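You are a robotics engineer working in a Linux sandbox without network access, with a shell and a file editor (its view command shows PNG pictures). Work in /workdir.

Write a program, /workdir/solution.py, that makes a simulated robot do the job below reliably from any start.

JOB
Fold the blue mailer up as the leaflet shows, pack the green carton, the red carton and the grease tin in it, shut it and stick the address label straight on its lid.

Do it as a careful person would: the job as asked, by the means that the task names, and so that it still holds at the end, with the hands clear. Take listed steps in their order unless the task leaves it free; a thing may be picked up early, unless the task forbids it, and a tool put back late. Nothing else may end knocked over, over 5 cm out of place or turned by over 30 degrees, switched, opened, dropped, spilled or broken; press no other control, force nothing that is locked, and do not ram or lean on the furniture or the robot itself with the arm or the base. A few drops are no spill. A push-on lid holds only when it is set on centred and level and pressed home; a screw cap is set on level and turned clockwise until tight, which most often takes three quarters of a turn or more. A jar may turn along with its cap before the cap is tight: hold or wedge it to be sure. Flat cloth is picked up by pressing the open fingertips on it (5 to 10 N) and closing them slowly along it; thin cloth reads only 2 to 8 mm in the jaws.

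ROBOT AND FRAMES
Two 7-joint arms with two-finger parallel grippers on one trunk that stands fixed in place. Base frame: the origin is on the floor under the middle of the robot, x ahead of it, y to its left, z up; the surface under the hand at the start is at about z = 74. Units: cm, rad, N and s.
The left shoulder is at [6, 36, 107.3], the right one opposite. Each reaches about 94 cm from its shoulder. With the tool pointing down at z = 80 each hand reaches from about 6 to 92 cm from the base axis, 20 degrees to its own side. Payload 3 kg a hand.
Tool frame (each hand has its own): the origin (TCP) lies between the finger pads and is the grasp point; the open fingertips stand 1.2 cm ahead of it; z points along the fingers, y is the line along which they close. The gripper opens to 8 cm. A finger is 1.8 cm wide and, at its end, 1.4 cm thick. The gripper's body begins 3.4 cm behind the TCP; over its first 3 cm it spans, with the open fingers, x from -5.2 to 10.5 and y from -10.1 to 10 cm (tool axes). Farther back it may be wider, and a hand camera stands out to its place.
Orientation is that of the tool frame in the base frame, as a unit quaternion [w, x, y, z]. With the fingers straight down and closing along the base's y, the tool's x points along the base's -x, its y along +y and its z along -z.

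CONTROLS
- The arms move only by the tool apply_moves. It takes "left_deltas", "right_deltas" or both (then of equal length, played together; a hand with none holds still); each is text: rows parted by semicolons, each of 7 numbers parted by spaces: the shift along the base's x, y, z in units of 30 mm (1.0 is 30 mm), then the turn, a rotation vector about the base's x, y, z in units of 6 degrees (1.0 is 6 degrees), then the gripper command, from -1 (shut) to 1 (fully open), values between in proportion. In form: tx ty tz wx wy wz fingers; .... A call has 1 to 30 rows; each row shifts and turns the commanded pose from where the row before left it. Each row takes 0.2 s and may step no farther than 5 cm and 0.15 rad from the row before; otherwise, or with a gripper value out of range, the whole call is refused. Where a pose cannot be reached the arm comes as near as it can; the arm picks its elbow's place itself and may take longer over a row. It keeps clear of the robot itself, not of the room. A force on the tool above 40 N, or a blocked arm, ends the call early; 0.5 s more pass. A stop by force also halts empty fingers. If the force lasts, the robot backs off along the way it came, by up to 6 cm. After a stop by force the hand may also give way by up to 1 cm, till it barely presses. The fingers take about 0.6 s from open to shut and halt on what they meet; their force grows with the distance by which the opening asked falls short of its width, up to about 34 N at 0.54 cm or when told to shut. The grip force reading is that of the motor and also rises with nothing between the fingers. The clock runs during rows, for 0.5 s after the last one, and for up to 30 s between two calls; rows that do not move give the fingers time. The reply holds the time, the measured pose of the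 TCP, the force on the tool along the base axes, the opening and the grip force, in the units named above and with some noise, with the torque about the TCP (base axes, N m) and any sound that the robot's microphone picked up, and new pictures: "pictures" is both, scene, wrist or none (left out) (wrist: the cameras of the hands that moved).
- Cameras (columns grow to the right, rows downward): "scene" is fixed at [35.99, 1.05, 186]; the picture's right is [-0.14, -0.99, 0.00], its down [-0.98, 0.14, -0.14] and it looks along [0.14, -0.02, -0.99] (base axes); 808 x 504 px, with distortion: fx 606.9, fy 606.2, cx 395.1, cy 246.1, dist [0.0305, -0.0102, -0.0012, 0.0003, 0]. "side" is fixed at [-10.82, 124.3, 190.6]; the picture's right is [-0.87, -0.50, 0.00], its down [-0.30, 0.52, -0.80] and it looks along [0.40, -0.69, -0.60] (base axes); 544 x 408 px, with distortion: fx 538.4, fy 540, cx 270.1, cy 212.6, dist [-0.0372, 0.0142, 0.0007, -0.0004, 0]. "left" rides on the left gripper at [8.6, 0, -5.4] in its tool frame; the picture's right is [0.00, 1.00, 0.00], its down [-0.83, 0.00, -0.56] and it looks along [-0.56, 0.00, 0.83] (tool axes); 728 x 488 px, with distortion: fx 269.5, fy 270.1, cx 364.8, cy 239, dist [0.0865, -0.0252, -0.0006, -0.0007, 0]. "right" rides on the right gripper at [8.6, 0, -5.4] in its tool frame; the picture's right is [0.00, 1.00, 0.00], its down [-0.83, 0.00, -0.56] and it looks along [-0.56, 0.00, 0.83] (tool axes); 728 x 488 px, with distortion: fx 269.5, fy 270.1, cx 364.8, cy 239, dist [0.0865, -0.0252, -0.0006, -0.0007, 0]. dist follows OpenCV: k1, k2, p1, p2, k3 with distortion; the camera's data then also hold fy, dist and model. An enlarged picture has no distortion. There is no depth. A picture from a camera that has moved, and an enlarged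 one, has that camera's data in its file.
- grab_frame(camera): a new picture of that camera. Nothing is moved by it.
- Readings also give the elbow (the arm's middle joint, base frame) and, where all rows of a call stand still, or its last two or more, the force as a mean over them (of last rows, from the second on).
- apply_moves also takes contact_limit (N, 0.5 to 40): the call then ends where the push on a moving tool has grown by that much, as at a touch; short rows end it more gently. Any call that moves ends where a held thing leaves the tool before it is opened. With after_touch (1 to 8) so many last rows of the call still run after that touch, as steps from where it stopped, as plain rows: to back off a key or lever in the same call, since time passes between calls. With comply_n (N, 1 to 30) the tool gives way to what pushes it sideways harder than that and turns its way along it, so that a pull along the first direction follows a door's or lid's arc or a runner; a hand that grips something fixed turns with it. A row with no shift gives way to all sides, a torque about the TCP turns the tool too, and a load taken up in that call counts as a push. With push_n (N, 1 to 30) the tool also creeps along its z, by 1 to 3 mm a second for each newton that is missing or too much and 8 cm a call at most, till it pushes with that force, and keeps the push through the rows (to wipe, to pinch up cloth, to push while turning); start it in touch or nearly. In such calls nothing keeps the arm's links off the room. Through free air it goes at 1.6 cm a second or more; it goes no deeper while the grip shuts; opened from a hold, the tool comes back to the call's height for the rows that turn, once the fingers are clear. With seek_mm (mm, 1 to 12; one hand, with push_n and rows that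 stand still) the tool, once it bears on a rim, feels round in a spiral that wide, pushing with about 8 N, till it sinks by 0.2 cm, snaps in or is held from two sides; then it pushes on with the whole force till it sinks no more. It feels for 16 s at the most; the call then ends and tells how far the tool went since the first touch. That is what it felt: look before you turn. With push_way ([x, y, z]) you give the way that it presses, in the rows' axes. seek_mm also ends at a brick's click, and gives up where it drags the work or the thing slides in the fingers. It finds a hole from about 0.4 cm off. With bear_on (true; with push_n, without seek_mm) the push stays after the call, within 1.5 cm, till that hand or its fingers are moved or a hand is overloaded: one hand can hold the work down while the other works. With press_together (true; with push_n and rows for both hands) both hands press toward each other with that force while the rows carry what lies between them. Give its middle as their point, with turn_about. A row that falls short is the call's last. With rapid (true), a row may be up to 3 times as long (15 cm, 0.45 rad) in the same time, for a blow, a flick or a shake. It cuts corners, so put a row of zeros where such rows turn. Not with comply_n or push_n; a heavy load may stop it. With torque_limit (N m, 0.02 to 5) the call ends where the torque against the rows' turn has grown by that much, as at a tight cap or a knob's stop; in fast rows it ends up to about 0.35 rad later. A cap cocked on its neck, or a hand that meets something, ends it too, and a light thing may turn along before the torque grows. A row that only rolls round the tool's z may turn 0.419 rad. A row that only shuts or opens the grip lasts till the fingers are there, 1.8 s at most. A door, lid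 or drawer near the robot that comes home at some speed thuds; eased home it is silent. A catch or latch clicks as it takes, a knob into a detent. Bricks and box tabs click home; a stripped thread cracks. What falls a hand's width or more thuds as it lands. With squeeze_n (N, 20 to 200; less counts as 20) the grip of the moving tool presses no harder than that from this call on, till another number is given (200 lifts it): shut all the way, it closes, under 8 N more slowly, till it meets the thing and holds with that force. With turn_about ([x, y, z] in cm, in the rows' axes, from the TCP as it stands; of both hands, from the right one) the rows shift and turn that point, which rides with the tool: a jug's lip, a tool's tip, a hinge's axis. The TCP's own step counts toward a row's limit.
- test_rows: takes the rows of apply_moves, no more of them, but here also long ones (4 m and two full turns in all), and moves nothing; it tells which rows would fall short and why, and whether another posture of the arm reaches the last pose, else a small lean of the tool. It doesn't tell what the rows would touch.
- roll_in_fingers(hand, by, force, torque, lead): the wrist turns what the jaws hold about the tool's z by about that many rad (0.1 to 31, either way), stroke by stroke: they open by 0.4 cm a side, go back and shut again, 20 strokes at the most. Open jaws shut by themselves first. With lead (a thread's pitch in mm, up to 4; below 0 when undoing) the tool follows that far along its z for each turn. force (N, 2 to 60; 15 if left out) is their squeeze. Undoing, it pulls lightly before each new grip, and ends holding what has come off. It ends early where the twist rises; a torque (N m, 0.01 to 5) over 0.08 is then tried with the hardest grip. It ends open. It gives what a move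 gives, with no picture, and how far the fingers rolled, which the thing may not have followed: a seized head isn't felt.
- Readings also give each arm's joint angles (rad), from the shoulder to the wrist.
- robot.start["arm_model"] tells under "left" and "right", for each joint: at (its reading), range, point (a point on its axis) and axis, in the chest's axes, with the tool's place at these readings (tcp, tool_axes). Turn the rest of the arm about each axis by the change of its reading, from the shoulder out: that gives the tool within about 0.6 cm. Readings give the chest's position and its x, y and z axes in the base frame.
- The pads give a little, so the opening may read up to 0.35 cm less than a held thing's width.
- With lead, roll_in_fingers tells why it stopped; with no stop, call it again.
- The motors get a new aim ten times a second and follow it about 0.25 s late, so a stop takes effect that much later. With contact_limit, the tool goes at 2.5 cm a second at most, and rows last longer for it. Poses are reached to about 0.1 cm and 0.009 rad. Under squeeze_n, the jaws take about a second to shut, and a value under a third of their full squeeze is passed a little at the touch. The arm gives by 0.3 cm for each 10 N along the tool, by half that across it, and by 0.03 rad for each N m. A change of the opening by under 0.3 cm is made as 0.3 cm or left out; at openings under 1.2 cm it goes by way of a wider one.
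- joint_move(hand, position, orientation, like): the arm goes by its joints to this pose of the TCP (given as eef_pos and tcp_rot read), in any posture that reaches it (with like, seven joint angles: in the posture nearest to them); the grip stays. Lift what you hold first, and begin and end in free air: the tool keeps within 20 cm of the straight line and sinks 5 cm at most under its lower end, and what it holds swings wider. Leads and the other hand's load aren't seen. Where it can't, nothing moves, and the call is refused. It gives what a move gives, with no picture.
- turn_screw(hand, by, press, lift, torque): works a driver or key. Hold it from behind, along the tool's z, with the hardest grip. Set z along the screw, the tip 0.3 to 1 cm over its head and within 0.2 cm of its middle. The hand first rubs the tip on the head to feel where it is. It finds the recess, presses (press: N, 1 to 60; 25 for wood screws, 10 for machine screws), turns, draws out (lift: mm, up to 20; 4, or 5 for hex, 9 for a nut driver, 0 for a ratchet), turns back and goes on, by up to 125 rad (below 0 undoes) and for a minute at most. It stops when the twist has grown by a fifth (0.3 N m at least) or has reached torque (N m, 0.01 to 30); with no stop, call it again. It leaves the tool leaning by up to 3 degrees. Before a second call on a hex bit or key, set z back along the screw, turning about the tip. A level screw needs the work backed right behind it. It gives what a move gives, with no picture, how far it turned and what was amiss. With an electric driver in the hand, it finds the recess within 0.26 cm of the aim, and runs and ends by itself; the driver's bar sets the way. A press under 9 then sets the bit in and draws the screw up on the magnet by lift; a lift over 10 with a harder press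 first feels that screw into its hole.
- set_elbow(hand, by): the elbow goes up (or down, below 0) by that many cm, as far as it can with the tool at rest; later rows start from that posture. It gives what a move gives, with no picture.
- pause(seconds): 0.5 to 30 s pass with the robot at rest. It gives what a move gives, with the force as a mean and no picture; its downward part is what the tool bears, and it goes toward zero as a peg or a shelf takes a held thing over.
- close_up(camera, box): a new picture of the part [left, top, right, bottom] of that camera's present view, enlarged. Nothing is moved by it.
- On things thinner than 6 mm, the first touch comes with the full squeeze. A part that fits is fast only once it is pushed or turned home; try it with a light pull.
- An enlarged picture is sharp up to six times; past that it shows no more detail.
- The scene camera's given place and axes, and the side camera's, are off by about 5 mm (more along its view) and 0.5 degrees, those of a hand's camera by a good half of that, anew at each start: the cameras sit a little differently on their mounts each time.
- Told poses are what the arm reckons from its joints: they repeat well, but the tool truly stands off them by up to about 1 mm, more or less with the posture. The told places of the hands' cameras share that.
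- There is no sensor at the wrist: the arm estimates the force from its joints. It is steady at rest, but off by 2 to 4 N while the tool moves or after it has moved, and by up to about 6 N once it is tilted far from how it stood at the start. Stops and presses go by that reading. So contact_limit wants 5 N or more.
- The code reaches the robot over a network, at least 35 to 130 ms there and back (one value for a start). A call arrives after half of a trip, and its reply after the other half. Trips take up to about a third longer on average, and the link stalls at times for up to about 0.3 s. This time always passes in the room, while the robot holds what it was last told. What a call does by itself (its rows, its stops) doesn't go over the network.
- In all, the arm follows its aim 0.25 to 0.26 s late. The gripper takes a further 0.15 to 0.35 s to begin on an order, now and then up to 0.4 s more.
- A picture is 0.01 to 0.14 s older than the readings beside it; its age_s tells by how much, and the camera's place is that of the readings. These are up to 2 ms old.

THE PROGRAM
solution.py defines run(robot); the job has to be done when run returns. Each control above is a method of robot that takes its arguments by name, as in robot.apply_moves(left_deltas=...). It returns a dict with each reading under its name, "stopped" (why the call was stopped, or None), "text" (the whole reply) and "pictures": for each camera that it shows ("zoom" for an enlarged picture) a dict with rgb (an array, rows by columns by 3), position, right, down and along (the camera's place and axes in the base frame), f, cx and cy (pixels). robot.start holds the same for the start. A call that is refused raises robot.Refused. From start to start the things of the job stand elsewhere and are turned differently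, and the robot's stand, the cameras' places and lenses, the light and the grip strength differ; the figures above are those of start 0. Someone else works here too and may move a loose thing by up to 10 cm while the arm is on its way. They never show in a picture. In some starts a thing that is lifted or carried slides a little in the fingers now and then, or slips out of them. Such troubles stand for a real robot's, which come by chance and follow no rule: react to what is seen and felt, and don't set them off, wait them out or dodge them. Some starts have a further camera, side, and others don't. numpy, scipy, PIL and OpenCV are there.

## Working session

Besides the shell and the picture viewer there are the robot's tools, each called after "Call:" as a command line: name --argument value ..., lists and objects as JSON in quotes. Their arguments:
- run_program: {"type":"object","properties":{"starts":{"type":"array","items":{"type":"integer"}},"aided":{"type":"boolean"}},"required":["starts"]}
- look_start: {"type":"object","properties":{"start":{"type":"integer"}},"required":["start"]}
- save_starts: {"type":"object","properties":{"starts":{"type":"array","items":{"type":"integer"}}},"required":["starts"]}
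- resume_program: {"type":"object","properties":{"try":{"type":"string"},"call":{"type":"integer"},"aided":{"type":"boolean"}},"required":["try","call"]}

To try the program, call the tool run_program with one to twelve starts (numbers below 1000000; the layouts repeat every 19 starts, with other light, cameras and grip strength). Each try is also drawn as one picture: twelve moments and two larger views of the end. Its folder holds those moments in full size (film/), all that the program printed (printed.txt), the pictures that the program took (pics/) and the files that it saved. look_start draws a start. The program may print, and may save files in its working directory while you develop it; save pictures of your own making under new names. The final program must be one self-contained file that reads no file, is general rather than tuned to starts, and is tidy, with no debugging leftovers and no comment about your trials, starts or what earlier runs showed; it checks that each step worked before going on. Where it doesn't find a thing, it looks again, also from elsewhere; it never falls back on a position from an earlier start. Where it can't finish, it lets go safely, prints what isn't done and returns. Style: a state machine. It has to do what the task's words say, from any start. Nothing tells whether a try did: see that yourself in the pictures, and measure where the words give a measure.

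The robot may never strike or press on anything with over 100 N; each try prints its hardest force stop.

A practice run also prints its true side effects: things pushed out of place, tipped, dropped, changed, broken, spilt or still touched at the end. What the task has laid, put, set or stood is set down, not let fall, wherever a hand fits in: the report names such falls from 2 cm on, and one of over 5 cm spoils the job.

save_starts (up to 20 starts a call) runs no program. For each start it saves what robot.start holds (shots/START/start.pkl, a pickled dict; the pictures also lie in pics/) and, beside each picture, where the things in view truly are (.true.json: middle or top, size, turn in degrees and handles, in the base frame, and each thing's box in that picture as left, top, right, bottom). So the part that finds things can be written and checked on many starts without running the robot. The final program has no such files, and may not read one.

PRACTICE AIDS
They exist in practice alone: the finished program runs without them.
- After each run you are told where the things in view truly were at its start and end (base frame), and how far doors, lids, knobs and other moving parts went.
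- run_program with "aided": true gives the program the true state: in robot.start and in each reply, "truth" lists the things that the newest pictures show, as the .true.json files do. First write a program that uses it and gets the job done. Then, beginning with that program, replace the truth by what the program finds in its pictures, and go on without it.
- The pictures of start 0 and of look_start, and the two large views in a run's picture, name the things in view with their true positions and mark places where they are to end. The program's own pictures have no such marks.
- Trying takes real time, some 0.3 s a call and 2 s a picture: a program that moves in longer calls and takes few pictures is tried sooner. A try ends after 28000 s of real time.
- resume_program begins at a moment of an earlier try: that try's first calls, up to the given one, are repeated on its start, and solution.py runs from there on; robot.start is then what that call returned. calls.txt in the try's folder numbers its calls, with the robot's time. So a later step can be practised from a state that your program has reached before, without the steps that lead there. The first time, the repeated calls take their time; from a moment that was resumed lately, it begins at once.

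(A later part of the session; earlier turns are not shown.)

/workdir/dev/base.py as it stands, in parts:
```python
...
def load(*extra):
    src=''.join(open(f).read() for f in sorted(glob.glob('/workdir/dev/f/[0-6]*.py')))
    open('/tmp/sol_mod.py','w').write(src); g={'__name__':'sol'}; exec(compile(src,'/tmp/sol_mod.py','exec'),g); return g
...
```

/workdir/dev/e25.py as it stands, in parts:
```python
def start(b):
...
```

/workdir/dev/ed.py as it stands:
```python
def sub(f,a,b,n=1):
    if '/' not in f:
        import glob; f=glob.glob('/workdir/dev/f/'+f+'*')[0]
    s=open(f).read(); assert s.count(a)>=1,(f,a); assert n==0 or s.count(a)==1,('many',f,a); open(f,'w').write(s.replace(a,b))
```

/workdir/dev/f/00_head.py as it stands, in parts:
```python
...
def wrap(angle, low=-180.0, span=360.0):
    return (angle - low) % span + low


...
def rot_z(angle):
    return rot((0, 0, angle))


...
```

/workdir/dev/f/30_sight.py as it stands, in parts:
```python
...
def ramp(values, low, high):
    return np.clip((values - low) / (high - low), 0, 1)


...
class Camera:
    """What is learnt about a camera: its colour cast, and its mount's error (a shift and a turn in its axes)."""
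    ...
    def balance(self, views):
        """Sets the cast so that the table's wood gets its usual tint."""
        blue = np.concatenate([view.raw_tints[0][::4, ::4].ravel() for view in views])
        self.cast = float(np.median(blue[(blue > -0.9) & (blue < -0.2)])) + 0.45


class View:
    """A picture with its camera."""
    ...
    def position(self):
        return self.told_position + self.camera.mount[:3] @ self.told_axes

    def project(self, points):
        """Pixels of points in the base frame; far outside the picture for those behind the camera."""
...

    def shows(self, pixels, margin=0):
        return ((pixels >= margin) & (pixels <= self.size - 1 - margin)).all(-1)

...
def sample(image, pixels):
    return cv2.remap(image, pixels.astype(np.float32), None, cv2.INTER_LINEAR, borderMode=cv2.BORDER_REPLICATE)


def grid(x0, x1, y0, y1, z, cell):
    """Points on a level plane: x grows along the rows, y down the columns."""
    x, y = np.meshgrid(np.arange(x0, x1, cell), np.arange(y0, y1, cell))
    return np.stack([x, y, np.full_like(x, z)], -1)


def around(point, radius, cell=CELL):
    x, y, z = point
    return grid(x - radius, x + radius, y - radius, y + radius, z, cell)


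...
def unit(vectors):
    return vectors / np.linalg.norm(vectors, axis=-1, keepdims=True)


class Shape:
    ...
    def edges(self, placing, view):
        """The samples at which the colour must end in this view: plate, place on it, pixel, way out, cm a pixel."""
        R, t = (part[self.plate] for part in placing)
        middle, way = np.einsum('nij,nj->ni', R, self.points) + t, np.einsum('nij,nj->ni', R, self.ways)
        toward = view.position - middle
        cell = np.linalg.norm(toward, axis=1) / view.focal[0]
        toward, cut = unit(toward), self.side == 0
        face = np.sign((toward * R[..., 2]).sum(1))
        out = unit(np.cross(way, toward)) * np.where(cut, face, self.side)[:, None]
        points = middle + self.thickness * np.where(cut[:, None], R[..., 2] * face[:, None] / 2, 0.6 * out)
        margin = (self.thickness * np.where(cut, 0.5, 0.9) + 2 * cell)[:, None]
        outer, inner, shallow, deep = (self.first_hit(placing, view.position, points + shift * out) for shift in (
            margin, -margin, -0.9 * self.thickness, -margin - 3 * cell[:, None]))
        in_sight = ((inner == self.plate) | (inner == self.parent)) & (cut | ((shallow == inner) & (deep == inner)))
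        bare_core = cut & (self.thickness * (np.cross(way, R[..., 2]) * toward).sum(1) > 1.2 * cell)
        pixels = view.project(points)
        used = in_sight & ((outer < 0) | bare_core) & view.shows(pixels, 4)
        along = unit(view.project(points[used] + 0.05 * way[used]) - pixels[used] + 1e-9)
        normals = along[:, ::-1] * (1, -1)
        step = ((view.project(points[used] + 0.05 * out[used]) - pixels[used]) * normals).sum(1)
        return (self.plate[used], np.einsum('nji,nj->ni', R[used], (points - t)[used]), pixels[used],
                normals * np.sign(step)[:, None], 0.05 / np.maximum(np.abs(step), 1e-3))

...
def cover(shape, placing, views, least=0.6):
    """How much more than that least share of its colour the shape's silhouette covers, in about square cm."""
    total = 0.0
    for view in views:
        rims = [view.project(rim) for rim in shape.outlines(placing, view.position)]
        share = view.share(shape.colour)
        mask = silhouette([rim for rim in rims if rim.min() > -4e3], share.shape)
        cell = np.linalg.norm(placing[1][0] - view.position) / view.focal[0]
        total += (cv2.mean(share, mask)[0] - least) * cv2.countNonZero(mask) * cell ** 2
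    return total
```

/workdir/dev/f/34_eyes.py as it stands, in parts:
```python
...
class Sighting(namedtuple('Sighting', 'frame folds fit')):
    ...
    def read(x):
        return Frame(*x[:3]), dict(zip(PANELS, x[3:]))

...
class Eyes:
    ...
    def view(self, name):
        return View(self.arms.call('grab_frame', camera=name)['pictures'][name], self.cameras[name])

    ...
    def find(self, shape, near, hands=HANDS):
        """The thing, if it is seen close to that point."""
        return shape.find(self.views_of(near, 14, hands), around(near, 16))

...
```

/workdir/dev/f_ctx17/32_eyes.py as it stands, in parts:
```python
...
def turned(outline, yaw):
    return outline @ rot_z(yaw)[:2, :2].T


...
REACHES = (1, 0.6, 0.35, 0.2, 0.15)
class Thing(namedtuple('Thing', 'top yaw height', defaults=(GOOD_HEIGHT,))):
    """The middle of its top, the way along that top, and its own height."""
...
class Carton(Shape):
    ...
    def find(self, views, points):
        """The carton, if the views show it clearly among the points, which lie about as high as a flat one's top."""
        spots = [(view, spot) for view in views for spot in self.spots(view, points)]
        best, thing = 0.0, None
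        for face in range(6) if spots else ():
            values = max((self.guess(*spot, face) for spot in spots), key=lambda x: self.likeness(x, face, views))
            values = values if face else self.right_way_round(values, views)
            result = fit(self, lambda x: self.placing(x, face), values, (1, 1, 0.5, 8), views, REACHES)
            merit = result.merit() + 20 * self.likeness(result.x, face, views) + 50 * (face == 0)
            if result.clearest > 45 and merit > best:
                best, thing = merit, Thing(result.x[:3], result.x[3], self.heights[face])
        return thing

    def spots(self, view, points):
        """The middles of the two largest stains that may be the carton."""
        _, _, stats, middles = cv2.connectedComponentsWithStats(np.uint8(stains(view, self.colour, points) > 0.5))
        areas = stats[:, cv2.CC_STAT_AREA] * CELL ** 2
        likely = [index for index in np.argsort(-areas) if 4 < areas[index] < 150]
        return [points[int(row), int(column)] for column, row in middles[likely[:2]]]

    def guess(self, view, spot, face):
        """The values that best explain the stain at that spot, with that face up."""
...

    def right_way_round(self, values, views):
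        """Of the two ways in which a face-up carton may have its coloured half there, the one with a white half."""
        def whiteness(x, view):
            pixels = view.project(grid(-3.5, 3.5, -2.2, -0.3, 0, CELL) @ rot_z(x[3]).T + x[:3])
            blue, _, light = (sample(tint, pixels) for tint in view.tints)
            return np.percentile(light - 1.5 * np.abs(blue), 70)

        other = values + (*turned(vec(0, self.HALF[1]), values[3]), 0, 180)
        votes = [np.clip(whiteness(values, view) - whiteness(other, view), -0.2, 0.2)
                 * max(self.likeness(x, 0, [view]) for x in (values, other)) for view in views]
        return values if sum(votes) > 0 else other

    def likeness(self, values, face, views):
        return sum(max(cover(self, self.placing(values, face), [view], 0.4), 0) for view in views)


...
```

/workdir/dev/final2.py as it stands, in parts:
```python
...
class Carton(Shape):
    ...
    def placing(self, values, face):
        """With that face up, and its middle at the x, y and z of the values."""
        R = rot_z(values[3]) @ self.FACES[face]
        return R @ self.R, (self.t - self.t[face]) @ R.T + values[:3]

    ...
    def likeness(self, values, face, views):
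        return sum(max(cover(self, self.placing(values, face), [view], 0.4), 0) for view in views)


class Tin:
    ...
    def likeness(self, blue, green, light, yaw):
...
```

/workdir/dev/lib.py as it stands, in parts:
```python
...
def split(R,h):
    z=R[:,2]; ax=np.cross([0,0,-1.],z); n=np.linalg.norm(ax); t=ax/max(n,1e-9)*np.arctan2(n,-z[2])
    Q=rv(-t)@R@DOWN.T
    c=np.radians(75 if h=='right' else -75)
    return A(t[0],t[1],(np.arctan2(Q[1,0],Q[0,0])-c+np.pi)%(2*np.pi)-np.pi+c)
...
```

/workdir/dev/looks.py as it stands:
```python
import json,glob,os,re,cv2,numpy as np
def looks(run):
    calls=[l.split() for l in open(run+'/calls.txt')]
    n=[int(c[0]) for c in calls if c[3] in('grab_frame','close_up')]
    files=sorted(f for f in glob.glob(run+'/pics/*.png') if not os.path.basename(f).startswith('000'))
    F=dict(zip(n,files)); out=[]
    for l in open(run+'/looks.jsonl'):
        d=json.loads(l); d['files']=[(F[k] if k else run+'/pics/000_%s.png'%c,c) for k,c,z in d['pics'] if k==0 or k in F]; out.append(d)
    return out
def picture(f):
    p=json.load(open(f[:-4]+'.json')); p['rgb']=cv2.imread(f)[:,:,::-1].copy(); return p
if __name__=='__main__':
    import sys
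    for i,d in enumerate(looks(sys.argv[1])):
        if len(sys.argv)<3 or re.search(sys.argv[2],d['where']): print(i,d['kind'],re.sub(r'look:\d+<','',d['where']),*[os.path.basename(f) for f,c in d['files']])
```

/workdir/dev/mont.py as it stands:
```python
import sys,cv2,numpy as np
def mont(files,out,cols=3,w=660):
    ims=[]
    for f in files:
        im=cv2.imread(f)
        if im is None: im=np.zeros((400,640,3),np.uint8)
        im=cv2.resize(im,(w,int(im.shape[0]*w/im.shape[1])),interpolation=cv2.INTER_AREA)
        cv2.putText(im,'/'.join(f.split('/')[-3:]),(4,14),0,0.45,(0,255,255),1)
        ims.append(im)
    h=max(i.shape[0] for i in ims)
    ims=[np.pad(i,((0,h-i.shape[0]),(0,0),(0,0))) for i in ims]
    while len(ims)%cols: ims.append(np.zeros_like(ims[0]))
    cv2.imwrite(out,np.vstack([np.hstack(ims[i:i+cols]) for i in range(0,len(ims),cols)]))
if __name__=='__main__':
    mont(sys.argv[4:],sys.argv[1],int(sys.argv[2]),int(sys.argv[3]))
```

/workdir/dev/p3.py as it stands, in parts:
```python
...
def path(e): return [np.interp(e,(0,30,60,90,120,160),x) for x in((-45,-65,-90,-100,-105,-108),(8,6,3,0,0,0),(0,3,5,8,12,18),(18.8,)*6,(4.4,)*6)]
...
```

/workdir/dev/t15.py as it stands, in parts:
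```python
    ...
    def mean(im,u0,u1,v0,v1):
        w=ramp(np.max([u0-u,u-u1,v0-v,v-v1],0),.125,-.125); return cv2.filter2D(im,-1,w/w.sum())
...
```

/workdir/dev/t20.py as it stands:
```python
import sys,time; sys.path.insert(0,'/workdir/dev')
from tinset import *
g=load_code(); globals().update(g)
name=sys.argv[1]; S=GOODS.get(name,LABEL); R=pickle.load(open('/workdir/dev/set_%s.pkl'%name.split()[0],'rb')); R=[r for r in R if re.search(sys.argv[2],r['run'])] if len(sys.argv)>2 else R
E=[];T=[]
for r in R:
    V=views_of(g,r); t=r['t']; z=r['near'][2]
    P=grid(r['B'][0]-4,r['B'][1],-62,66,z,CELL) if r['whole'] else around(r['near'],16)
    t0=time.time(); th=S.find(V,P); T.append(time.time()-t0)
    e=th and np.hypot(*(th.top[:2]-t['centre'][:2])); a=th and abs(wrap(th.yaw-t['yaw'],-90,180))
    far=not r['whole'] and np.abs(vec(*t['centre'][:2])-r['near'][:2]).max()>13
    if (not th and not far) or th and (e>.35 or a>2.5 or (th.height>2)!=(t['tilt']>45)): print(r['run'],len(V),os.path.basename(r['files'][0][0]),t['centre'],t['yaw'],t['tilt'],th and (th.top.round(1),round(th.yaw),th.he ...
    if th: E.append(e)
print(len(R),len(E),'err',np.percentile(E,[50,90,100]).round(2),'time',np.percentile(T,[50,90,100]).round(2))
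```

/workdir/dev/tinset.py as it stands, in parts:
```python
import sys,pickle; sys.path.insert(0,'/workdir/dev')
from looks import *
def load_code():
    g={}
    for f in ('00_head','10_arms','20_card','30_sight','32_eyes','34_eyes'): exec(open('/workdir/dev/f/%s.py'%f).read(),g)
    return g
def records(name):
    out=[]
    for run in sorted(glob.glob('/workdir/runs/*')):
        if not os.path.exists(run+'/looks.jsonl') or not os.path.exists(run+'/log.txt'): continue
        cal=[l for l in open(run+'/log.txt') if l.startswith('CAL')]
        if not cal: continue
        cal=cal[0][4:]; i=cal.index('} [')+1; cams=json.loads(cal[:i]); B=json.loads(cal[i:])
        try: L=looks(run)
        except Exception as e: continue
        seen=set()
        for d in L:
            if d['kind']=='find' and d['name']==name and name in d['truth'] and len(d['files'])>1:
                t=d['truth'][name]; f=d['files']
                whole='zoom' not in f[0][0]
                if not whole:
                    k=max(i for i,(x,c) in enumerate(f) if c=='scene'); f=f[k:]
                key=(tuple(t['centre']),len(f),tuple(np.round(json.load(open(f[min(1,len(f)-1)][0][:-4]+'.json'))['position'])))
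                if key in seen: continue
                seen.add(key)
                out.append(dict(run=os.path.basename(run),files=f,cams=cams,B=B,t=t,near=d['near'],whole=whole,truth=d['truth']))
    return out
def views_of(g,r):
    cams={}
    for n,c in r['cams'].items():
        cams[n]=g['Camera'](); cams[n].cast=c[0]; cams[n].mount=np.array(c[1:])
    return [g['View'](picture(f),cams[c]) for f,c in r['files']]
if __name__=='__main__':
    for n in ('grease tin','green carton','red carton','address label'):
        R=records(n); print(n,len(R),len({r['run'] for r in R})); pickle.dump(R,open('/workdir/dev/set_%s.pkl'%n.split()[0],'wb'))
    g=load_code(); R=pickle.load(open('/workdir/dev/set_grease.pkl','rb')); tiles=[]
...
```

```bash
cd /workdir; cat > dev/t27.py <<'E'
# tiles of the face-up cartons in every view, for the flip test
import sys,time; sys.path.insert(0,'/workdir/dev')
from tinset import *
g=load_code(); globals().update(g)
out=[]; start={}
def add(tag,name,v,x,group):
    S=GOODS[name]; x=vec(*x)
    P=grid(-3.5,3.5,.3,2.2,0,CELL)@rot_z(x[3]).T+x[:3]; px=v.project(P)
    like=S.likeness(x,0,[v])
    if like<=0.5: return
    Q=grid(-6,6.01,-4.5,7.01,0,.05)@rot_z(x[3]).T+x[:3]; px=v.project(Q)
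    out.append(dict(tag=tag,name=name,group=group,like=like,cell=np.linalg.norm(v.position-x[:3])/v.focal[0],
        tints=np.array([sample(t,px) for t in v.tints],np.float16),rgb=sample(v.rgb,px).astype('uint8'),shows=v.shows(px)))
for name in ('green carton','red carton'):
    for i,r in enumerate(pickle.load(open('/workdir/dev/set_%s.pkl'%name.split()[0],'rb'))):
        t=r['t']
        if t['tilt']>10: continue
        x=(*t['centre'][:2],t['centre'][2]+.78,t['yaw'])
        if abs(t['centre'][2]-75.6)<.05: start.setdefault((int(r['run'].split('start')[1])%19,name),x)
        for v,(f,c) in zip(views_of(g,r),r['files']): add(r['run']+'/'+os.path.basename(f),name,v,x,(name,i))
for run in sorted(glob.glob('/workdir/runs/12[47]_*')):
    st=int(run.split('start')[1]); cams={n:Camera() for n in ('scene','left','right')}
    fs=sorted(f for f in glob.glob(run+'/pics/*.png') if '/000_' not in f)
    cam=lambda f: cams[f[:-4].split('_')[-1].replace('zoom','scene')]
    V=[View(picture(f),cam(f)) for f in fs[:5]]
    for c in cams.values(): c.balance([v for v in V if v.camera is c])
    for f in fs:
        k=int(os.path.basename(f)[:3])
        if not 170<k<420: continue
        for name in ('green carton','red carton'):
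            x=start.get((st%19,name))
            if x is None: continue
            p=json.load(open(f[:-4]+'.json'))
            if 'zoom' not in f and np.linalg.norm(vec(*p['position'])-x[:3])>24: continue
            v=View(picture(f),cam(f))
            if st==67 and k>250 and name=='red carton':
                if k==255: T67=GOODS[name].find([v],around(vec(58,29,76.4),14)); print(T67)
                if k<255: continue
                x=(*T67.top,T67.yaw)
            elif 'zoom' in f: continue
            S=GOODS[name]; r=fit(S,lambda x:S.placing(x,0),x,(1,1,.5,8),[v],REACHES)
            if r.clearest>45 and np.linalg.norm(r.x[:2]-x[:2])<1: add(os.path.basename(run)+'/'+os.path.basename(f),name,v,r.x,(name,f))
print(len(out)); pickle.dump(out,open('/workdir/dev/flip.pkl','wb'))
E
time python3 dev/t27.py
cat > dev/t28.py <<'E'
import pickle,numpy as np,cv2
D=pickle.load(open('/workdir/dev/flip.pkl','rb'))
def reg(a,v0,v1,u=3.5): return a[int((v0+4.5)/.05):int((v1+4.5)/.05),int((6-u)/.05):int((6+u)/.05)].astype(np.float32)
def feats(d,v0,v1):
    b,l=reg(d['tints'][0],v0,v1),reg(d['tints'][2],v0,v1)
    w=np.percentile(l-1.5*np.abs(b),70)
    s=l[::2,::2]; s=cv2.blur(s,(1,3))
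    t=np.abs(s-cv2.blur(s,(11,1))).mean()
    return w,t,np.abs(b).mean()
F=np.array([[feats(d,-2.2,-.3),feats(d,2.8,4.7)] for d in D]); cell=np.array([d['cell'] for d in D])
dw=F[:,0,0]-F[:,1,0]; dt=F[:,0,1]-F[:,1,1]
if __name__=='__main__':
    for lo,hi in ((0,.06),(.06,.1),(.1,.16),(.16,1)):
        m=(cell>=lo)&(cell<hi); print(lo,m.sum(),'dw',np.percentile(dw[m],[0,2,10,50]).round(2),'dt',np.percentile(dt[m],[0,2,10,50]).round(3),'t wrong',np.percentile(F[m,1,1],[50,90,100]).round(3))
    bad=[i for i in np.argsort(dw) if dw[i]<.05 or dt[i]<-.003][:48]; T=[]
    for i in bad:
        t=D[i]['rgb'][::-1].copy(); t=cv2.resize(t,(200,192)); cv2.putText(t,'%d w%.2f t%.3f'%(i,dw[i],dt[i]),(2,12),0,.45,(255,255,0),1); cv2.putText(t,D[i]['tag'][:-4],(2,186),0,.42,(255,255,0),1); T.append(t)
    T+=[T[0]*0]*(-len(T)%8); cv2.imwrite('/workdir/v/m1.png',np.vstack([np.hstack(T[i:i+8]) for i in range(0,len(T),8)])[:,:,::-1]); print((dw<.05).sum(),(dt<-.003).sum())
E
python3 dev/t28.py
```

```text
Thing(top=array([63.39972683, 31.77315637, 76.19573222]), yaw=np.float64(268.968547708129), height=np.float64(1.46))
837
0 441 dw [-0.68 -0.03  0.08  0.35] dt [-0.075 -0.025  0.006  0.017] t wrong [0.008 0.035 0.12 ]
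0.06 179 dw [0.05 0.09 0.18 0.33] dt [-0.015 -0.005 -0.     0.009] t wrong [0.007 0.017 0.033]
0.1 83 dw [-0.52  0.05  0.17  0.27] dt [-0.025 -0.019 -0.004  0.004] t wrong [0.007 0.021 0.083]
0.16 134 dw [-0.06 -0.03  0.    1.3 ] dt [-0.084 -0.024 -0.017 -0.001] t wrong [0.007 0.023 0.094]
66 83
real	1m16.251s
user	1m6.031s
sys	0m4.074s
```

View /workdir/v/m1.png

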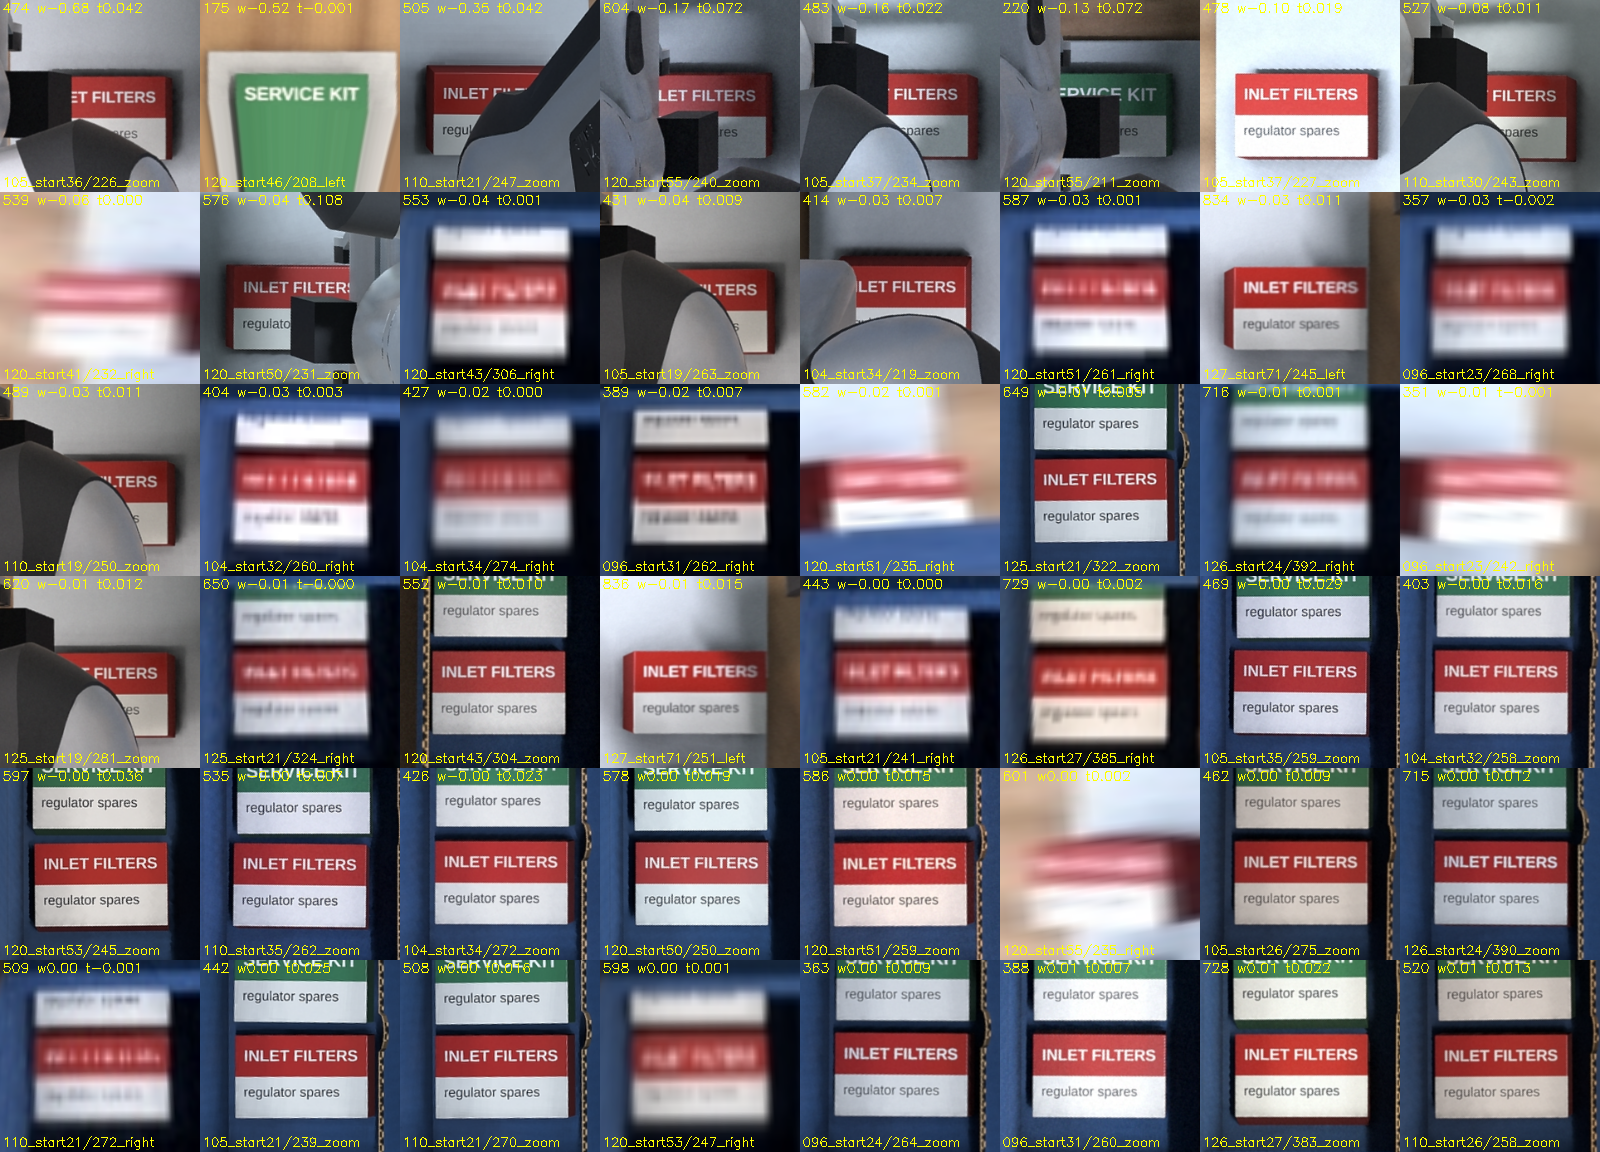

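```bash
cd /workdir; sed -i 's/k>250 and name/k>276 and name/; s/if k==255: T67/if k==279: T67/; s/if k<255: continue/if k<279: continue/' dev/t27.py; python3 dev/t27.py; cat > dev/t29.py <<'E'
exec(open('/workdir/dev/t28.py').read().split("if __name__")[0])
L=np.array([d['tints'][2] for d in D],np.float32)
m=cell<.06
prof=np.median(L[m][:,:,50:160].mean(2)-L[m][:,50:58,50:160].mean((1,2))[:,None],0)
print([(round(-4.5+i*.05,2),round(float(prof[i]),2)) for i in range(38,94,2)])
for nm in ('green','red'):
  k=m&np.array([nm in d['name'] for d in D]); pu=np.median(L[k][:,64:78].mean(1)-L[k][:,48:56].mean(1),0); print(nm,[(round(-6+i*.05,1),round(float(pu[i:i+10].mean()),2)) for i in range(40,200,10)])
def ridge(l,dv):
    rows=lambda v0,v1: l[int((v0+dv+4.5)/.05):int((v1+dv+4.5)/.05),50:170].mean(0).reshape(6,-1).mean(1)
    return np.median(np.minimum(rows(-2.1,-1.6),rows(-.55,-.25))-rows(-1.25,-.75))
for dv in (-.2,0,.2):
    R=np.array([[ridge(l,dv),ridge(l[::-1,::-1],dv)] for l in L]); dr=R[:,0]-R[:,1]
    for lo,hi in ((0,.06),(.06,.1),(.1,.16),(.16,1)):
        m=(cell>=lo)&(cell<hi); print(dv,lo,m.sum(),'true',np.percentile(R[m,0],[0,2,10,50]).round(3),'wrong',np.percentile(R[m,1],[50,90,98,100]).round(3),'neg',(dr[m]<0).sum(),(dw[m]<0).sum())
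E
python3 dev/t29.py
```

```text
Thing(top=array([58.30064656, 28.62845441, 76.20467565]), yaw=np.float64(-47.92248615416911), height=np.float64(1.46))
894
[(-2.6, -0.67), (-2.5, -0.42), (-2.4, -0.03), (-2.3, -0.0), (-2.2, 0.0), (-2.1, 0.0), (-2.0, 0.0), (-1.9, -0.0), (-1.8, -0.0), (-1.7, 0.0), (-1.6, 0.0), (-1.5, 0.0), (-1.4, -0.0), (-1.3, -0.03), (-1.2, -0.11), (-1.1, -0.23), (-1.0, -0.22), (-0.9, -0.23), (-0.8, -0.22), (-0.7, -0.04), (-0.6, -0.0), (-0.5, 0.0), (-0.4, 0.0), (-0.3, 0.0), (-0.2, 0.0), (-0.1, -0.0), (0.0, -0.24), (0.1, -0.63)]
green [(-4.0, -0.0), (-3.5, -0.11), (-3.0, -0.18), (-2.5, -0.17), (-2.0, -0.17), (-1.5, -0.19), (-1.0, -0.16), (-0.5, -0.07), (0.0, -0.18), (0.5, -0.17), (1.0, -0.16), (1.5, -0.16), (2.0, -0.11), (2.5, 0.0), (3.0, 0.0), (3.5, -0.0)]
red [(-4.0, -0.0), (-3.5, -0.11), (-3.0, -0.18), (-2.5, -0.17), (-2.0, -0.17), (-1.5, -0.19), (-1.0, -0.16), (-0.5, -0.07), (0.0, -0.19), (0.5, -0.16), (1.0, -0.15), (1.5, -0.15), (2.0, -0.1), (2.5, 0.0), (3.0, 0.0), (3.5, 0.0)]
-0.2 0 488 true [-1.167 -0.165 -0.088  0.035] wrong [-0.116 -0.051 -0.028  0.069] neg 26 32
-0.2 0.06 189 true [-0.196 -0.162 -0.053  0.024] wrong [-0.208 -0.073 -0.047  0.078] neg 5 0
-0.2 0.1 83 true [-0.326 -0.276 -0.202 -0.007] wrong [-0.205 -0.075  0.057  0.062] neg 10 1
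-0.2 0.16 134 true [-0.683 -0.159 -0.105 -0.022] wrong [-0.087  0.085  0.164  0.258] neg 42 13
0 0 488 true [-1.095 -0.032  0.106  0.183] wrong [-0.204 -0.07  -0.043  0.052] neg 5 32
0 0.06 189 true [0.026 0.086 0.141 0.19 ] wrong [-0.366 -0.091 -0.066 -0.06 ] neg 0 0
0 0.1 83 true [-0.301 -0.288 -0.213  0.155] wrong [-0.375 -0.08  -0.017  0.043] neg 4 1
0 0.16 134 true [-0.687 -0.177 -0.096  0.007] wrong [-0.152  0.104  0.158  0.33 ] neg 39 13
0.2 0 488 true [-0.946 -0.218 -0.022  0.146] wrong [-0.336 -0.092 -0.072  0.116] neg 15 32
0.2 0.06 189 true [-0.604 -0.09   0.059  0.163] wrong [-0.496 -0.118 -0.077 -0.07 ] neg 2 0
0.2 0.1 83 true [-0.304 -0.287 -0.099  0.132] wrong [-0.411 -0.134 -0.08  -0.071] neg 2 1
0.2 0.16 134 true [-0.51  -0.386 -0.225 -0.061] wrong [-0.189  0.073  0.189  0.384] neg 40 13
```

```bash
cd /workdir; cat > dev/t29.py <<'E'
exec(open('/workdir/dev/t28.py').read().split("if __name__")[0])
from collections import defaultdict
L=np.array([d['tints'][2] for d in D],np.float32)
def ridge(l,dv,sl=0):
    if sl: l=cv2.warpAffine(l,cv2.getRotationMatrix2D((120,115),sl,1),l.shape[::-1],borderMode=cv2.BORDER_REPLICATE)
    i=int((-2.2+dv+4.5)/.05); s=l[i:i+42:2,50:170:2]; c=s.reshape(len(s),6,-1).mean(2)
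    return np.clip(np.median(np.minimum(c[:-10],c[10:])-c[5:-5],axis=1).max(),0,.15)
for dv,sl in ((-.3,0),(0,0),(.3,0),(0,5),(0,-5)):
    R=np.array([[ridge(l,dv,sl),ridge(np.ascontiguousarray(l[::-1,::-1]),-dv,sl)] for l in L]); dr=R[:,0]-R[:,1]
    for lo,hi in ((0,.06),(.06,.1),(.1,.16),(.16,1)):
        m=(cell>=lo)&(cell<hi); print(dv,sl,lo,m.sum(),'true',np.percentile(R[m,0],[0,2,10,50]).round(3),'wrong',np.percentile(R[m,1],[50,90,98,100]).round(3),'neg',(dr[m]<0).sum(),(dr[m]<=0).sum(),(dw[m]<0).sum())
    G=defaultdict(lambda:np.zeros(2))
    for d,r,w in zip(D,dr,dw): G[d['group']]+=(r*d['like']/max(d['cell'],.05),np.clip(w,-.2,.2)*d['like'])
    print('groups',len(G),(np.array(list(G.values()))<=0).sum(0),[[d['tag'] for d in D if d['group']==k] for k,v in G.items() if v[0]<=0][:6])
E
python3 dev/t29.py
```

```text
-0.3 0 0 488 true [0.   0.01 0.15 0.15] wrong [0.   0.15 0.15 0.15] neg 7 76 32
-0.3 0 0.06 189 true [0.076 0.142 0.15  0.15 ] wrong [0.   0.15 0.15 0.15] neg 0 33 0
-0.3 0 0.1 83 true [0.   0.   0.   0.15] wrong [0.   0.15 0.15 0.15] neg 5 28 1
-0.3 0 0.16 134 true [0.   0.   0.   0.04] wrong [0.   0.11 0.15 0.15] neg 34 49 13
groups 593 [70 22] [['096_start23/237_zoom.png'], ['096_start31/229_zoom.png'], ['104_start29/204_left.png'], ['104_start32/228_zoom.png'], ['105_start19/237_left.png'], ['105_start21/210_zoom.png']]
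0 0 0 488 true [0.    0.026 0.15  0.15 ] wrong [0.   0.15 0.15 0.15] neg 2 86 32
0 0 0.06 189 true [0.101 0.15  0.15  0.15 ] wrong [0.   0.15 0.15 0.15] neg 1 21 0
0 0 0.1 83 true [0.   0.   0.   0.15] wrong [0.    0.087 0.132 0.138] neg 6 14 1
0 0 0.16 134 true [0.    0.    0.    0.046] wrong [0.    0.091 0.136 0.15 ] neg 32 44 13
groups 593 [75 22] [['096_start20/211_zoom.png', '096_start20/212_left.png'], ['096_start20/214_zoom.png', '096_start20/215_left.png'], ['096_start24/216_left.png'], ['104_start33/210_left.png'], ['104_start34/190_zoom.png', '104_start34/191_left.png'], ['104_start34/194_left.png']]
0.3 0 0 488 true [0.    0.026 0.15  0.15 ] wrong [0.   0.15 0.15 0.15] neg 0 89 32
0.3 0 0.06 189 true [0.101 0.15  0.15  0.15 ] wrong [0.   0.15 0.15 0.15] neg 1 30 0
0.3 0 0.1 83 true [0.   0.   0.   0.15] wrong [0.    0.095 0.138 0.15 ] neg 7 15 1
0.3 0 0.16 134 true [0.    0.    0.    0.046] wrong [0.    0.074 0.117 0.128] neg 31 44 13
groups 593 [82 22] [['096_start20/211_zoom.png', '096_start20/212_left.png'], ['096_start20/214_zoom.png', '096_start20/215_left.png'], ['096_start24/216_left.png'], ['104_start33/210_left.png'], ['104_start34/190_zoom.png', '104_start34/191_left.png'], ['104_start34/194_left.png']]
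0 5 0 488 true [0.    0.003 0.143 0.15 ] wrong [0.    0.123 0.15  0.15 ] neg 3 42 32
0 5 0.06 189 true [0.053 0.126 0.15  0.15 ] wrong [0.    0.107 0.15  0.15 ] neg 1 12 0
0 5 0.1 83 true [0.   0.   0.   0.15] wrong [0.    0.066 0.107 0.116] neg 7 15 1
0 5 0.16 134 true [0.    0.    0.    0.026] wrong [0.    0.058 0.092 0.14 ] neg 34 51 13
groups 593 [38 22] [['104_start34/190_zoom.png', '104_start34/191_left.png'], ['105_start19/234_left.png'], ['105_start19/237_left.png'], ['105_start21/191_left.png'], ['105_start25/198_left.png'], ['105_start26/226_left.png']]
0 -5 0 488 true [0.    0.007 0.15  0.15 ] wrong [0.    0.109 0.15  0.15 ] neg 2 22 32
0 -5 0.06 189 true [0.062 0.132 0.15  0.15 ] wrong [0.    0.055 0.134 0.15 ] neg 2 2 0
0 -5 0.1 83 true [0.   0.   0.   0.15] wrong [0.    0.055 0.111 0.118] neg 4 16 1
0 -5 0.16 134 true [0.    0.    0.    0.025] wrong [0.    0.068 0.142 0.15 ] neg 35 55 13
groups 593 [19 22] [['104_start34/194_left.png'], ['105_start21/191_left.png'], ['110_start21/222_left.png'], ['110_start30/214_left.png'], ['125_start19/208_left.png'], ['125_start21/208_left.png']]
```

```bash
cd /workdir; cat > /tmp/e.py <<'E'
exec(open('/workdir/dev/ed.py').read())
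f='/workdir/dev/f/32_eyes.py'; s=open(f).read()
a=s.index('        best, thing = 0.0, None\n        for face in range(6)'); b=s.index('    def spots(')
s=s[:a]+'''        if not spots:
            return None
        starts = [(face, max((self.guess(*spot, face) for spot in spots), key=lambda x: self.likeness(x, face, views)))
                  for face in range(6)]
        face_up = starts[0][1]                                  # its white half may as well lie on the other side
        starts.append((0, face_up + (*turned(vec(0, self.HALF[1]), face_up[3]), 0, 180)))
        best, thing = 0.0, None
        for face, values in starts:
            result = fit(self, lambda x: self.placing(x, face), values, (1, 1, 0.5, 8), views, REACHES)
            merit = result.merit() + 20 * self.likeness(result.x, face, views)
            if face == 0:
                merit += 50 + 200 * sum(self.legend(result.x, view) for view in views)
            if result.clearest > 45 and merit > best:
                best, thing = merit, Thing(result.x[:3], result.x[3], self.heights[face])
        return thing

'''+s[b:]
a=s.index('    def right_way_round('); b=s.index('    def likeness(self, values, face, views)')
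s=s[:a]+'''    def legend(self, values, view):
        """How clearly (0 to 1) a view that is sharp enough shows the dark line of words on the white half."""
        def lightness(v):
            pixels = view.project(grid(-3.5, 2.45, v - 0.2, v + 0.25, 0, 0.1) @ rot_z(values[3]).T + values[:3])
            return sample(view.tints[2], pixels).mean(0).reshape(6, -1).mean(1)

        if view.cell_at(values[:3]) > 0.14:
            return 0.0
        return ramp(np.median(np.minimum(lightness(-1.8), lightness(-0.45)) - lightness(-1)), 0.03, 0.1)

'''+s[b:]
open(f,'w').write(s)
sub('30','''    def shows(self, pixels, margin=0):''','''    def cell_at(self, points):
        """The size of a pixel there."""
        return np.linalg.norm(points - self.position, axis=-1) / self.focal[0]

    def shows(self, pixels, margin=0):''')
sub('30','''        toward = view.position - middle
        cell = np.linalg.norm(toward, axis=1) / view.focal[0]
        toward, cut = unit(toward), self.side == 0
''','''        toward, cell, cut = unit(view.position - middle), view.cell_at(middle), self.side == 0
''')
sub('30','''        cell = np.linalg.norm(placing[1][0] - view.position) / view.focal[0]
        total += (cv2.mean(share, mask)[0] - least) * cv2.countNonZero(mask) * cell ** 2''','''        total += (cv2.mean(share, mask)[0] - least) * cv2.countNonZero(mask) * view.cell_at(placing[1][0]) ** 2''')
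E
python3 /tmp/e.py; (python3 dev/t20.py 'green carton' > /tmp/g.txt &  python3 dev/t20.py 'red carton' > /tmp/r.txt; wait); cat /tmp/g.txt /tmp/r.txt | sed 's/np.float64//g; s/array//g' | cut -c1-150
```

```text
105_start22 2 212_zoom.png [50.4, 41.0, 75.6] -81.0 0 (([50.4, 40.6, 76.2]), 279, (1.46))
105_start22 2 215_zoom.png [50.4, 41.0, 75.6] -81.0 0 (([50.5, 40.6, 76.3]), -81, (1.46))
120_start43 3 239_zoom.png [51.8, 42.3, 75.6] 82.0 0 None
120_start56 3 255_zoom.png [57.6, -4.5, 75.1] 1.0 0 (([57.4, -4.8, 76.6]), 1, (1.46))
125_start19 3 229_zoom.png [44.0, 10.1, 74.8] 152.0 180 (([43.8, 10.1, 75.6]), 152, (1.4600000000000006))
125_start19 2 251_zoom.png [44.0, 10.1, 74.8] 152.0 180 (([43.9, 10.2, 75.6]), 152, (1.4600000000000006))
125_start19 2 254_zoom.png [44.0, 10.1, 74.8] 152.0 180 (([43.9, 10.1, 75.6]), 152, (1.4600000000000006))
125_start19 3 273_zoom.png [63.3, -3.4, 75.1] -180.0 180 (([63.1, -3.4, 75.9]), 0, (1.4600000000000006))
125_start22 2 200_zoom.png [50.4, 41.0, 75.6] -81.0 0 (([50.4, 40.6, 76.2]), 278, (1.46))
125_start22 3 267_zoom.png [57.9, -6.4, 75.1] 0.0 0 (([57.5, -6.4, 77.1]), -1, (1.46))
125_start24 3 236_zoom.png [43.8, 12.3, 74.8] -32.0 180 (([43.7, 12.2, 75.5]), 148, (1.4600000000000006))
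125_start24 2 258_zoom.png [43.8, 12.3, 74.8] -32.0 180 (([43.8, 12.3, 75.4]), 148, (1.4600000000000006))
125_start24 2 261_zoom.png [43.8, 12.3, 74.8] -32.0 180 (([43.8, 12.3, 75.4]), 148, (1.4600000000000006))
125_start24 3 280_zoom.png [62.6, -4.5, 75.1] 0.0 180 (([62.5, -4.6, 75.8]), 0, (1.4600000000000006))
125_start26 3 230_zoom.png [49.5, 6.4, 78.0] 180.0 90 (([49.4,  6.4, 82.1]), 90, (8.0))
125_start26 3 263_zoom.png [49.6, 6.4, 78.0] 180.0 90 (([49.5,  6.3, 82. ]), 90, (8.0))
125_start26 3 280_zoom.png [49.6, 6.3, 78.0] 0.0 90 (([49.6,  6.3, 82. ]), 89, (8.0))
125_start26 3 297_zoom.png [49.7, 6.3, 78.0] 180.0 90 (([49.6,  6.2, 81.9]), 90, (8.0))
125_start26 3 313_zoom.png [49.8, 6.2, 78.0] 0.0 90 (([49.7,  6.1, 82. ]), 90, (8.0))
125_start26 3 330_zoom.png [49.8, 6.1, 78.0] 0.0 90 (([49.7,  6.1, 82. ]), 90, (8.0))
125_start26 3 347_zoom.png [51.2, 6.2, 78.0] 0.0 90 (([51.1,  6.2, 82. ]), 90, (8.0))
125_start26 3 363_zoom.png [52.1, 6.2, 78.0] 0.0 90 (([51.9,  6.1, 82. ]), 90, (8.0))
125_start26 3 380_zoom.png [52.8, 6.2, 78.0] 1.0 90 (([52.7,  6.1, 81.9]), 90, (8.0))
125_start26 3 397_zoom.png [53.6, 6.2, 78.0] 1.0 90 (([53.5,  6.2, 81.9]), -89, (8.0))
125_start26 3 414_zoom.png [54.3, 6.2, 78.0] 170.0 90 (([54.2,  6.1, 81.9]), 91, (8.0))
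125_start26 3 430_zoom.png [55.1, 6.2, 78.0] -1.0 90 (([55. ,  6.1, 81.9]), 91, (8.0))
125_start26 3 447_zoom.png [55.9, 6.2, 78.0] 2.0 90 (([55.8,  6.1, 81.9]), 92, (8.0))
125_start27 3 229_zoom.png [58.5, 4.9, 75.1] 0.0 180 (([58.4,  4.9, 76.1]), 0, (1.4600000000000006))
126_start20 3 231_zoom.png [56.0, 0.1, 75.1] 2.0 180 (([56. , -0. , 75.9]), 2, (1.4600000000000006))
126_start23 3 275_zoom.png [62.2, -10.4, 75.1] 179.0 180 (([ 62.2, -10.4,  76. ]), 0, (1.4600000000000006))
126_start31 3 220_zoom.png [56.7, 1.0, 75.1] 179.0 0 (([56.7, -1.6, 75.9]), -1, (1.46))
252 250 err [0.12 0.23 2.55] time [0.86 1.34 1.99]
120_start46 3 236_zoom.png [58.3, 46.2, 75.6] -177.0 0 None
120_start52 3 245_zoom.png [49.6, 42.7, 75.6] -32.0 0 None
125_start19 3 301_zoom.png [64.0, 5.2, 75.1] -180.0 180 (([63.9,  5.2, 75.8]), 0, (1.4600000000000006))
125_start22 3 361_zoom.png [57.5, -8.3, 75.1] 1.0 180 (([57.3, -8.3, 76.2]), 0, (1.4600000000000006))
125_start24 3 308_zoom.png [57.2, 5.4, 81.9] -180.0 2 (([58.9,  5.4, 76.2]), -181, (1.46))
125_start27 3 232_zoom.png [58.3, 46.2, 75.6] -177.0 0 (([58.3, 45.7, 76.9]), 180, (1.46))
125_start27 2 236_zoom.png [58.3, 46.2, 75.6] -177.0 0 None
125_start27 5 240_scene.png [58.3, 46.2, 75.6] -177.0 0 (([58.6, 45.9, 76.8]), -177, (1.46))
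125_start31 3 299_zoom.png [58.8, -1.9, 75.1] 0.0 180 (([58.8, -2. , 76.4]), 0, (1.4600000000000006))
126_start19 3 301_zoom.png [59.3, -1.9, 75.1] 0.0 180 (([59.1, -2. , 76. ]), 1, (1.4600000000000006))
126_start20 3 303_zoom.png [61.3, -4.3, 76.3] 2.0 149 (([61.7, -4.3, 75.9]), 5, (1.4600000000000006))
126_start23 3 379_zoom.png [61.4, 8.4, 74.8] 180.0 180 (([61.4,  8.4, 75.7]), 0, (1.4600000000000006))
126_start23 2 383_zoom.png [61.4, 8.4, 74.8] 180.0 180 (([61.5,  8.5, 75.4]), 0, (1.4600000000000006))
126_start23 2 386_zoom.png [61.4, 8.4, 74.8] 180.0 180 (([61.4,  8.5, 75.6]), 0, (1.4600000000000006))
126_start27 3 276_zoom.png [58.3, 46.2, 75.6] -177.0 0 None
126_start31 3 248_zoom.png [56.2, 0.1, 78.4] 177.0 90 (([56.3, -3.7, 80. ]), -2, (5.0))
126_start31 2 252_zoom.png [56.2, 0.1, 78.4] 177.0 90 (([57.1,  0.8, 79.2]), -3, (5.0))
126_start31 3 262_zoom.png [55.7, -3.9, 75.9] 177.0 160 (([55.8, -3.9, 76. ]), -3, (1.4600000000000006))
229 225 err [0.1  0.2  3.77] time [0.88 1.37 2.45]
```

```bash
cd /workdir; cat > dev/t30.py <<'E'
import sys,time; sys.path.insert(0,'/workdir/dev')
from tinset import *
g=load_code(); globals().update(g)
start={}
for name in ('green carton','red carton'):
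    for r in pickle.load(open('/workdir/dev/set_%s.pkl'%name.split()[0],'rb')):
        t=r['t']
        if abs(t['centre'][2]-75.6)<.05: start.setdefault((int(r['run'].split('start')[1])%19,name),(*t['centre'][:2],76.4,t['yaw']))
n=0
for run in sorted(glob.glob('/workdir/runs/'+sys.argv[1])):
    st=int(run.split('start')[1]); cams={n:Camera() for n in ('scene','left','right')}
    fs=sorted(f for f in glob.glob(run+'/pics/*.png') if '/000_' not in f)
    cam=lambda f: cams[f[:-4].split('_')[-1].replace('zoom','scene')]
    V=[View(picture(f),cam(f)) for f in fs[:5]]
    for c in cams.values(): c.balance([v for v in V if v.camera is c])
    for a,f,c in zip(fs,fs[1:],fs[2:]):
        k=int(os.path.basename(f)[:3])
        if not(170<k<480 and 'zoom' in a and 'left' in f and 'right' not in c): continue
        v=View(picture(f),cam(f)); aim=v.position+v.told_axes[2]*(76.4-v.position[2])/v.told_axes[2][2]
        for name in ('green carton','red carton'):
            x=start.get((st%19,name))
            if st==67 and name=='red carton' and k>276: x=(58.3,28.6,76.3,-48)
            if x is None or np.linalg.norm(aim-x[:3])>12: continue
            t=GOODS[name].find([View(picture(a),cam(a)),v],around(x[:3],16))
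            if t:
                n+=1
                if np.linalg.norm(t.top[:2]-x[:2])>.8 or abs(wrap(t.yaw-x[3]))>4: print(st,k,name,x,t.top.round(1),round(t.yaw),t.height)
print(n)
E
(python3 dev/t30.py '127_start6[0-6]' > /tmp/a.txt & python3 dev/t30.py '127_start6[7-9]' >/tmp/b.txt; python3 dev/t30.py '127_start7*' >>/tmp/b.txt; wait); cat /tmp/a.txt /tmp/b.txt; P=runs/125_start27/pics; python3 dev/mont.py v/m1.png 3 530 $P/232_zoom.png $P/236_zoom.png $P/237_left.png
```

```text
64 211 green carton (58.7, 44.0, 76.4, 79.0) [58.3 42.9 76.2] 79 1.46
64 215 red carton (66.3, 42.6, 76.4, 79.0) [65.9 41.5 76.1] 79 1.46
64 222 green carton (58.7, 44.0, 76.4, 79.0) [58.2 43.  76.1] 79 1.46
64 222 red carton (66.3, 42.6, 76.4, 79.0) [65.9 41.6 75.8] 79 1.46
64 225 red carton (66.3, 42.6, 76.4, 79.0) [65.9 41.6 75.9] 79 1.46
64 252 red carton (66.3, 42.6, 76.4, 79.0) [65.9 41.5 76. ] 79 1.46
66 277 red carton (47.5, 34.5, 76.4, -85.0) [48.3 30.6 76.5] -60 1.46
66 280 red carton (47.5, 34.5, 76.4, -85.0) [48.5 30.7 76.4] -60 1.46
48
67 260 red carton (57.5, 30.2, 76.4, -90.0) [63.5 31.7 76.6] -91 1.46
67 263 red carton (57.5, 30.2, 76.4, -90.0) [63.5 31.6 76.6] 269 1.46
68 210 green carton (48.3, 34.0, 76.4, -94.0) [49.5 35.2 76.4] -94 1.46
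68 210 red carton (40.5, 34.6, 76.4, -94.0) [41.2 35.4 77.6] -94 1.46
68 213 red carton (40.5, 34.6, 76.4, -94.0) [41.3 35.5 77.2] -94 1.46
68 240 red carton (40.5, 34.6, 76.4, -94.0) [43.2 35.6 76.4] 85 1.46
58
70 215 green carton (54.5, 28.8, 76.4, 83.0) [54.  28.1 75.7] 82 1.46
70 215 red carton (62.3, 27.9, 76.4, 83.0) [61.6 27.1 75.7] 83 1.46
70 246 red carton (62.3, 27.9, 76.4, 83.0) [61.7 27.2 75.2] 83 1.46
70 249 red carton (62.3, 27.9, 76.4, 83.0) [61.7 27.2 75.5] 83 1.46
71 241 red carton (49.7, 42.7, 76.4, -32.0) [51.1 42.6 76.5] -32 1.46
14
```

```bash
cd /workdir; cat > dev/t29.py <<'E'
exec(open('/workdir/dev/t28.py').read().split("if __name__")[0])
LG=np.array([d['tints'][2] for d in D],np.float32)
LM=np.array([np.log(d['rgb'].min(-1)+8.) for d in D],np.float32)
def ridge(l,dv,offs):
    def rows(v): i=int(round((v-.2+dv+4.5)/.05)); return l[i:i+9:2,50:170].mean(0).reshape(6,-1).mean(1)
    return np.clip((max(np.median(np.minimum(rows(o-1.8),rows(o-.45))-rows(o-1)) for o in offs)-.03)/.07,0,1)
m=cell<.14
for nm,L in (('green',LG),('min',LM)):
  for offs in ((0,),(-.2,0,.2),(-.3,-.1,.1,.3)):
    o=[]
    for dv in (-.4,-.2,0,.2,.4):
        R=np.array([[ridge(l,dv,offs),ridge(l[::-1,::-1],-dv,offs)] for l in L[m]])
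        o.append('%d/%d'%((R[:,0]<.5).sum(),(R[:,1]>.3).sum()))
    print(nm,offs,m.sum(),o)
E
python3 dev/t29.py
```

```text
green (0,) 714 ['708/43', '498/2', '56/0', '218/4', '697/2']
green (-0.2, 0, 0.2) 714 ['498/141', '53/43', '47/6', '50/6', '218/53']
green (-0.3, -0.1, 0.1, 0.3) 714 ['139/200', '48/91', '48/12', '48/27', '75/90']
min (0,) 714 ['708/29', '484/1', '52/0', '213/2', '698/1']
min (-0.2, 0, 0.2) 714 ['484/99', '49/29', '45/3', '48/3', '213/30']
min (-0.3, -0.1, 0.1, 0.3) 714 ['124/125', '47/74', '47/9', '47/6', '76/61']
```

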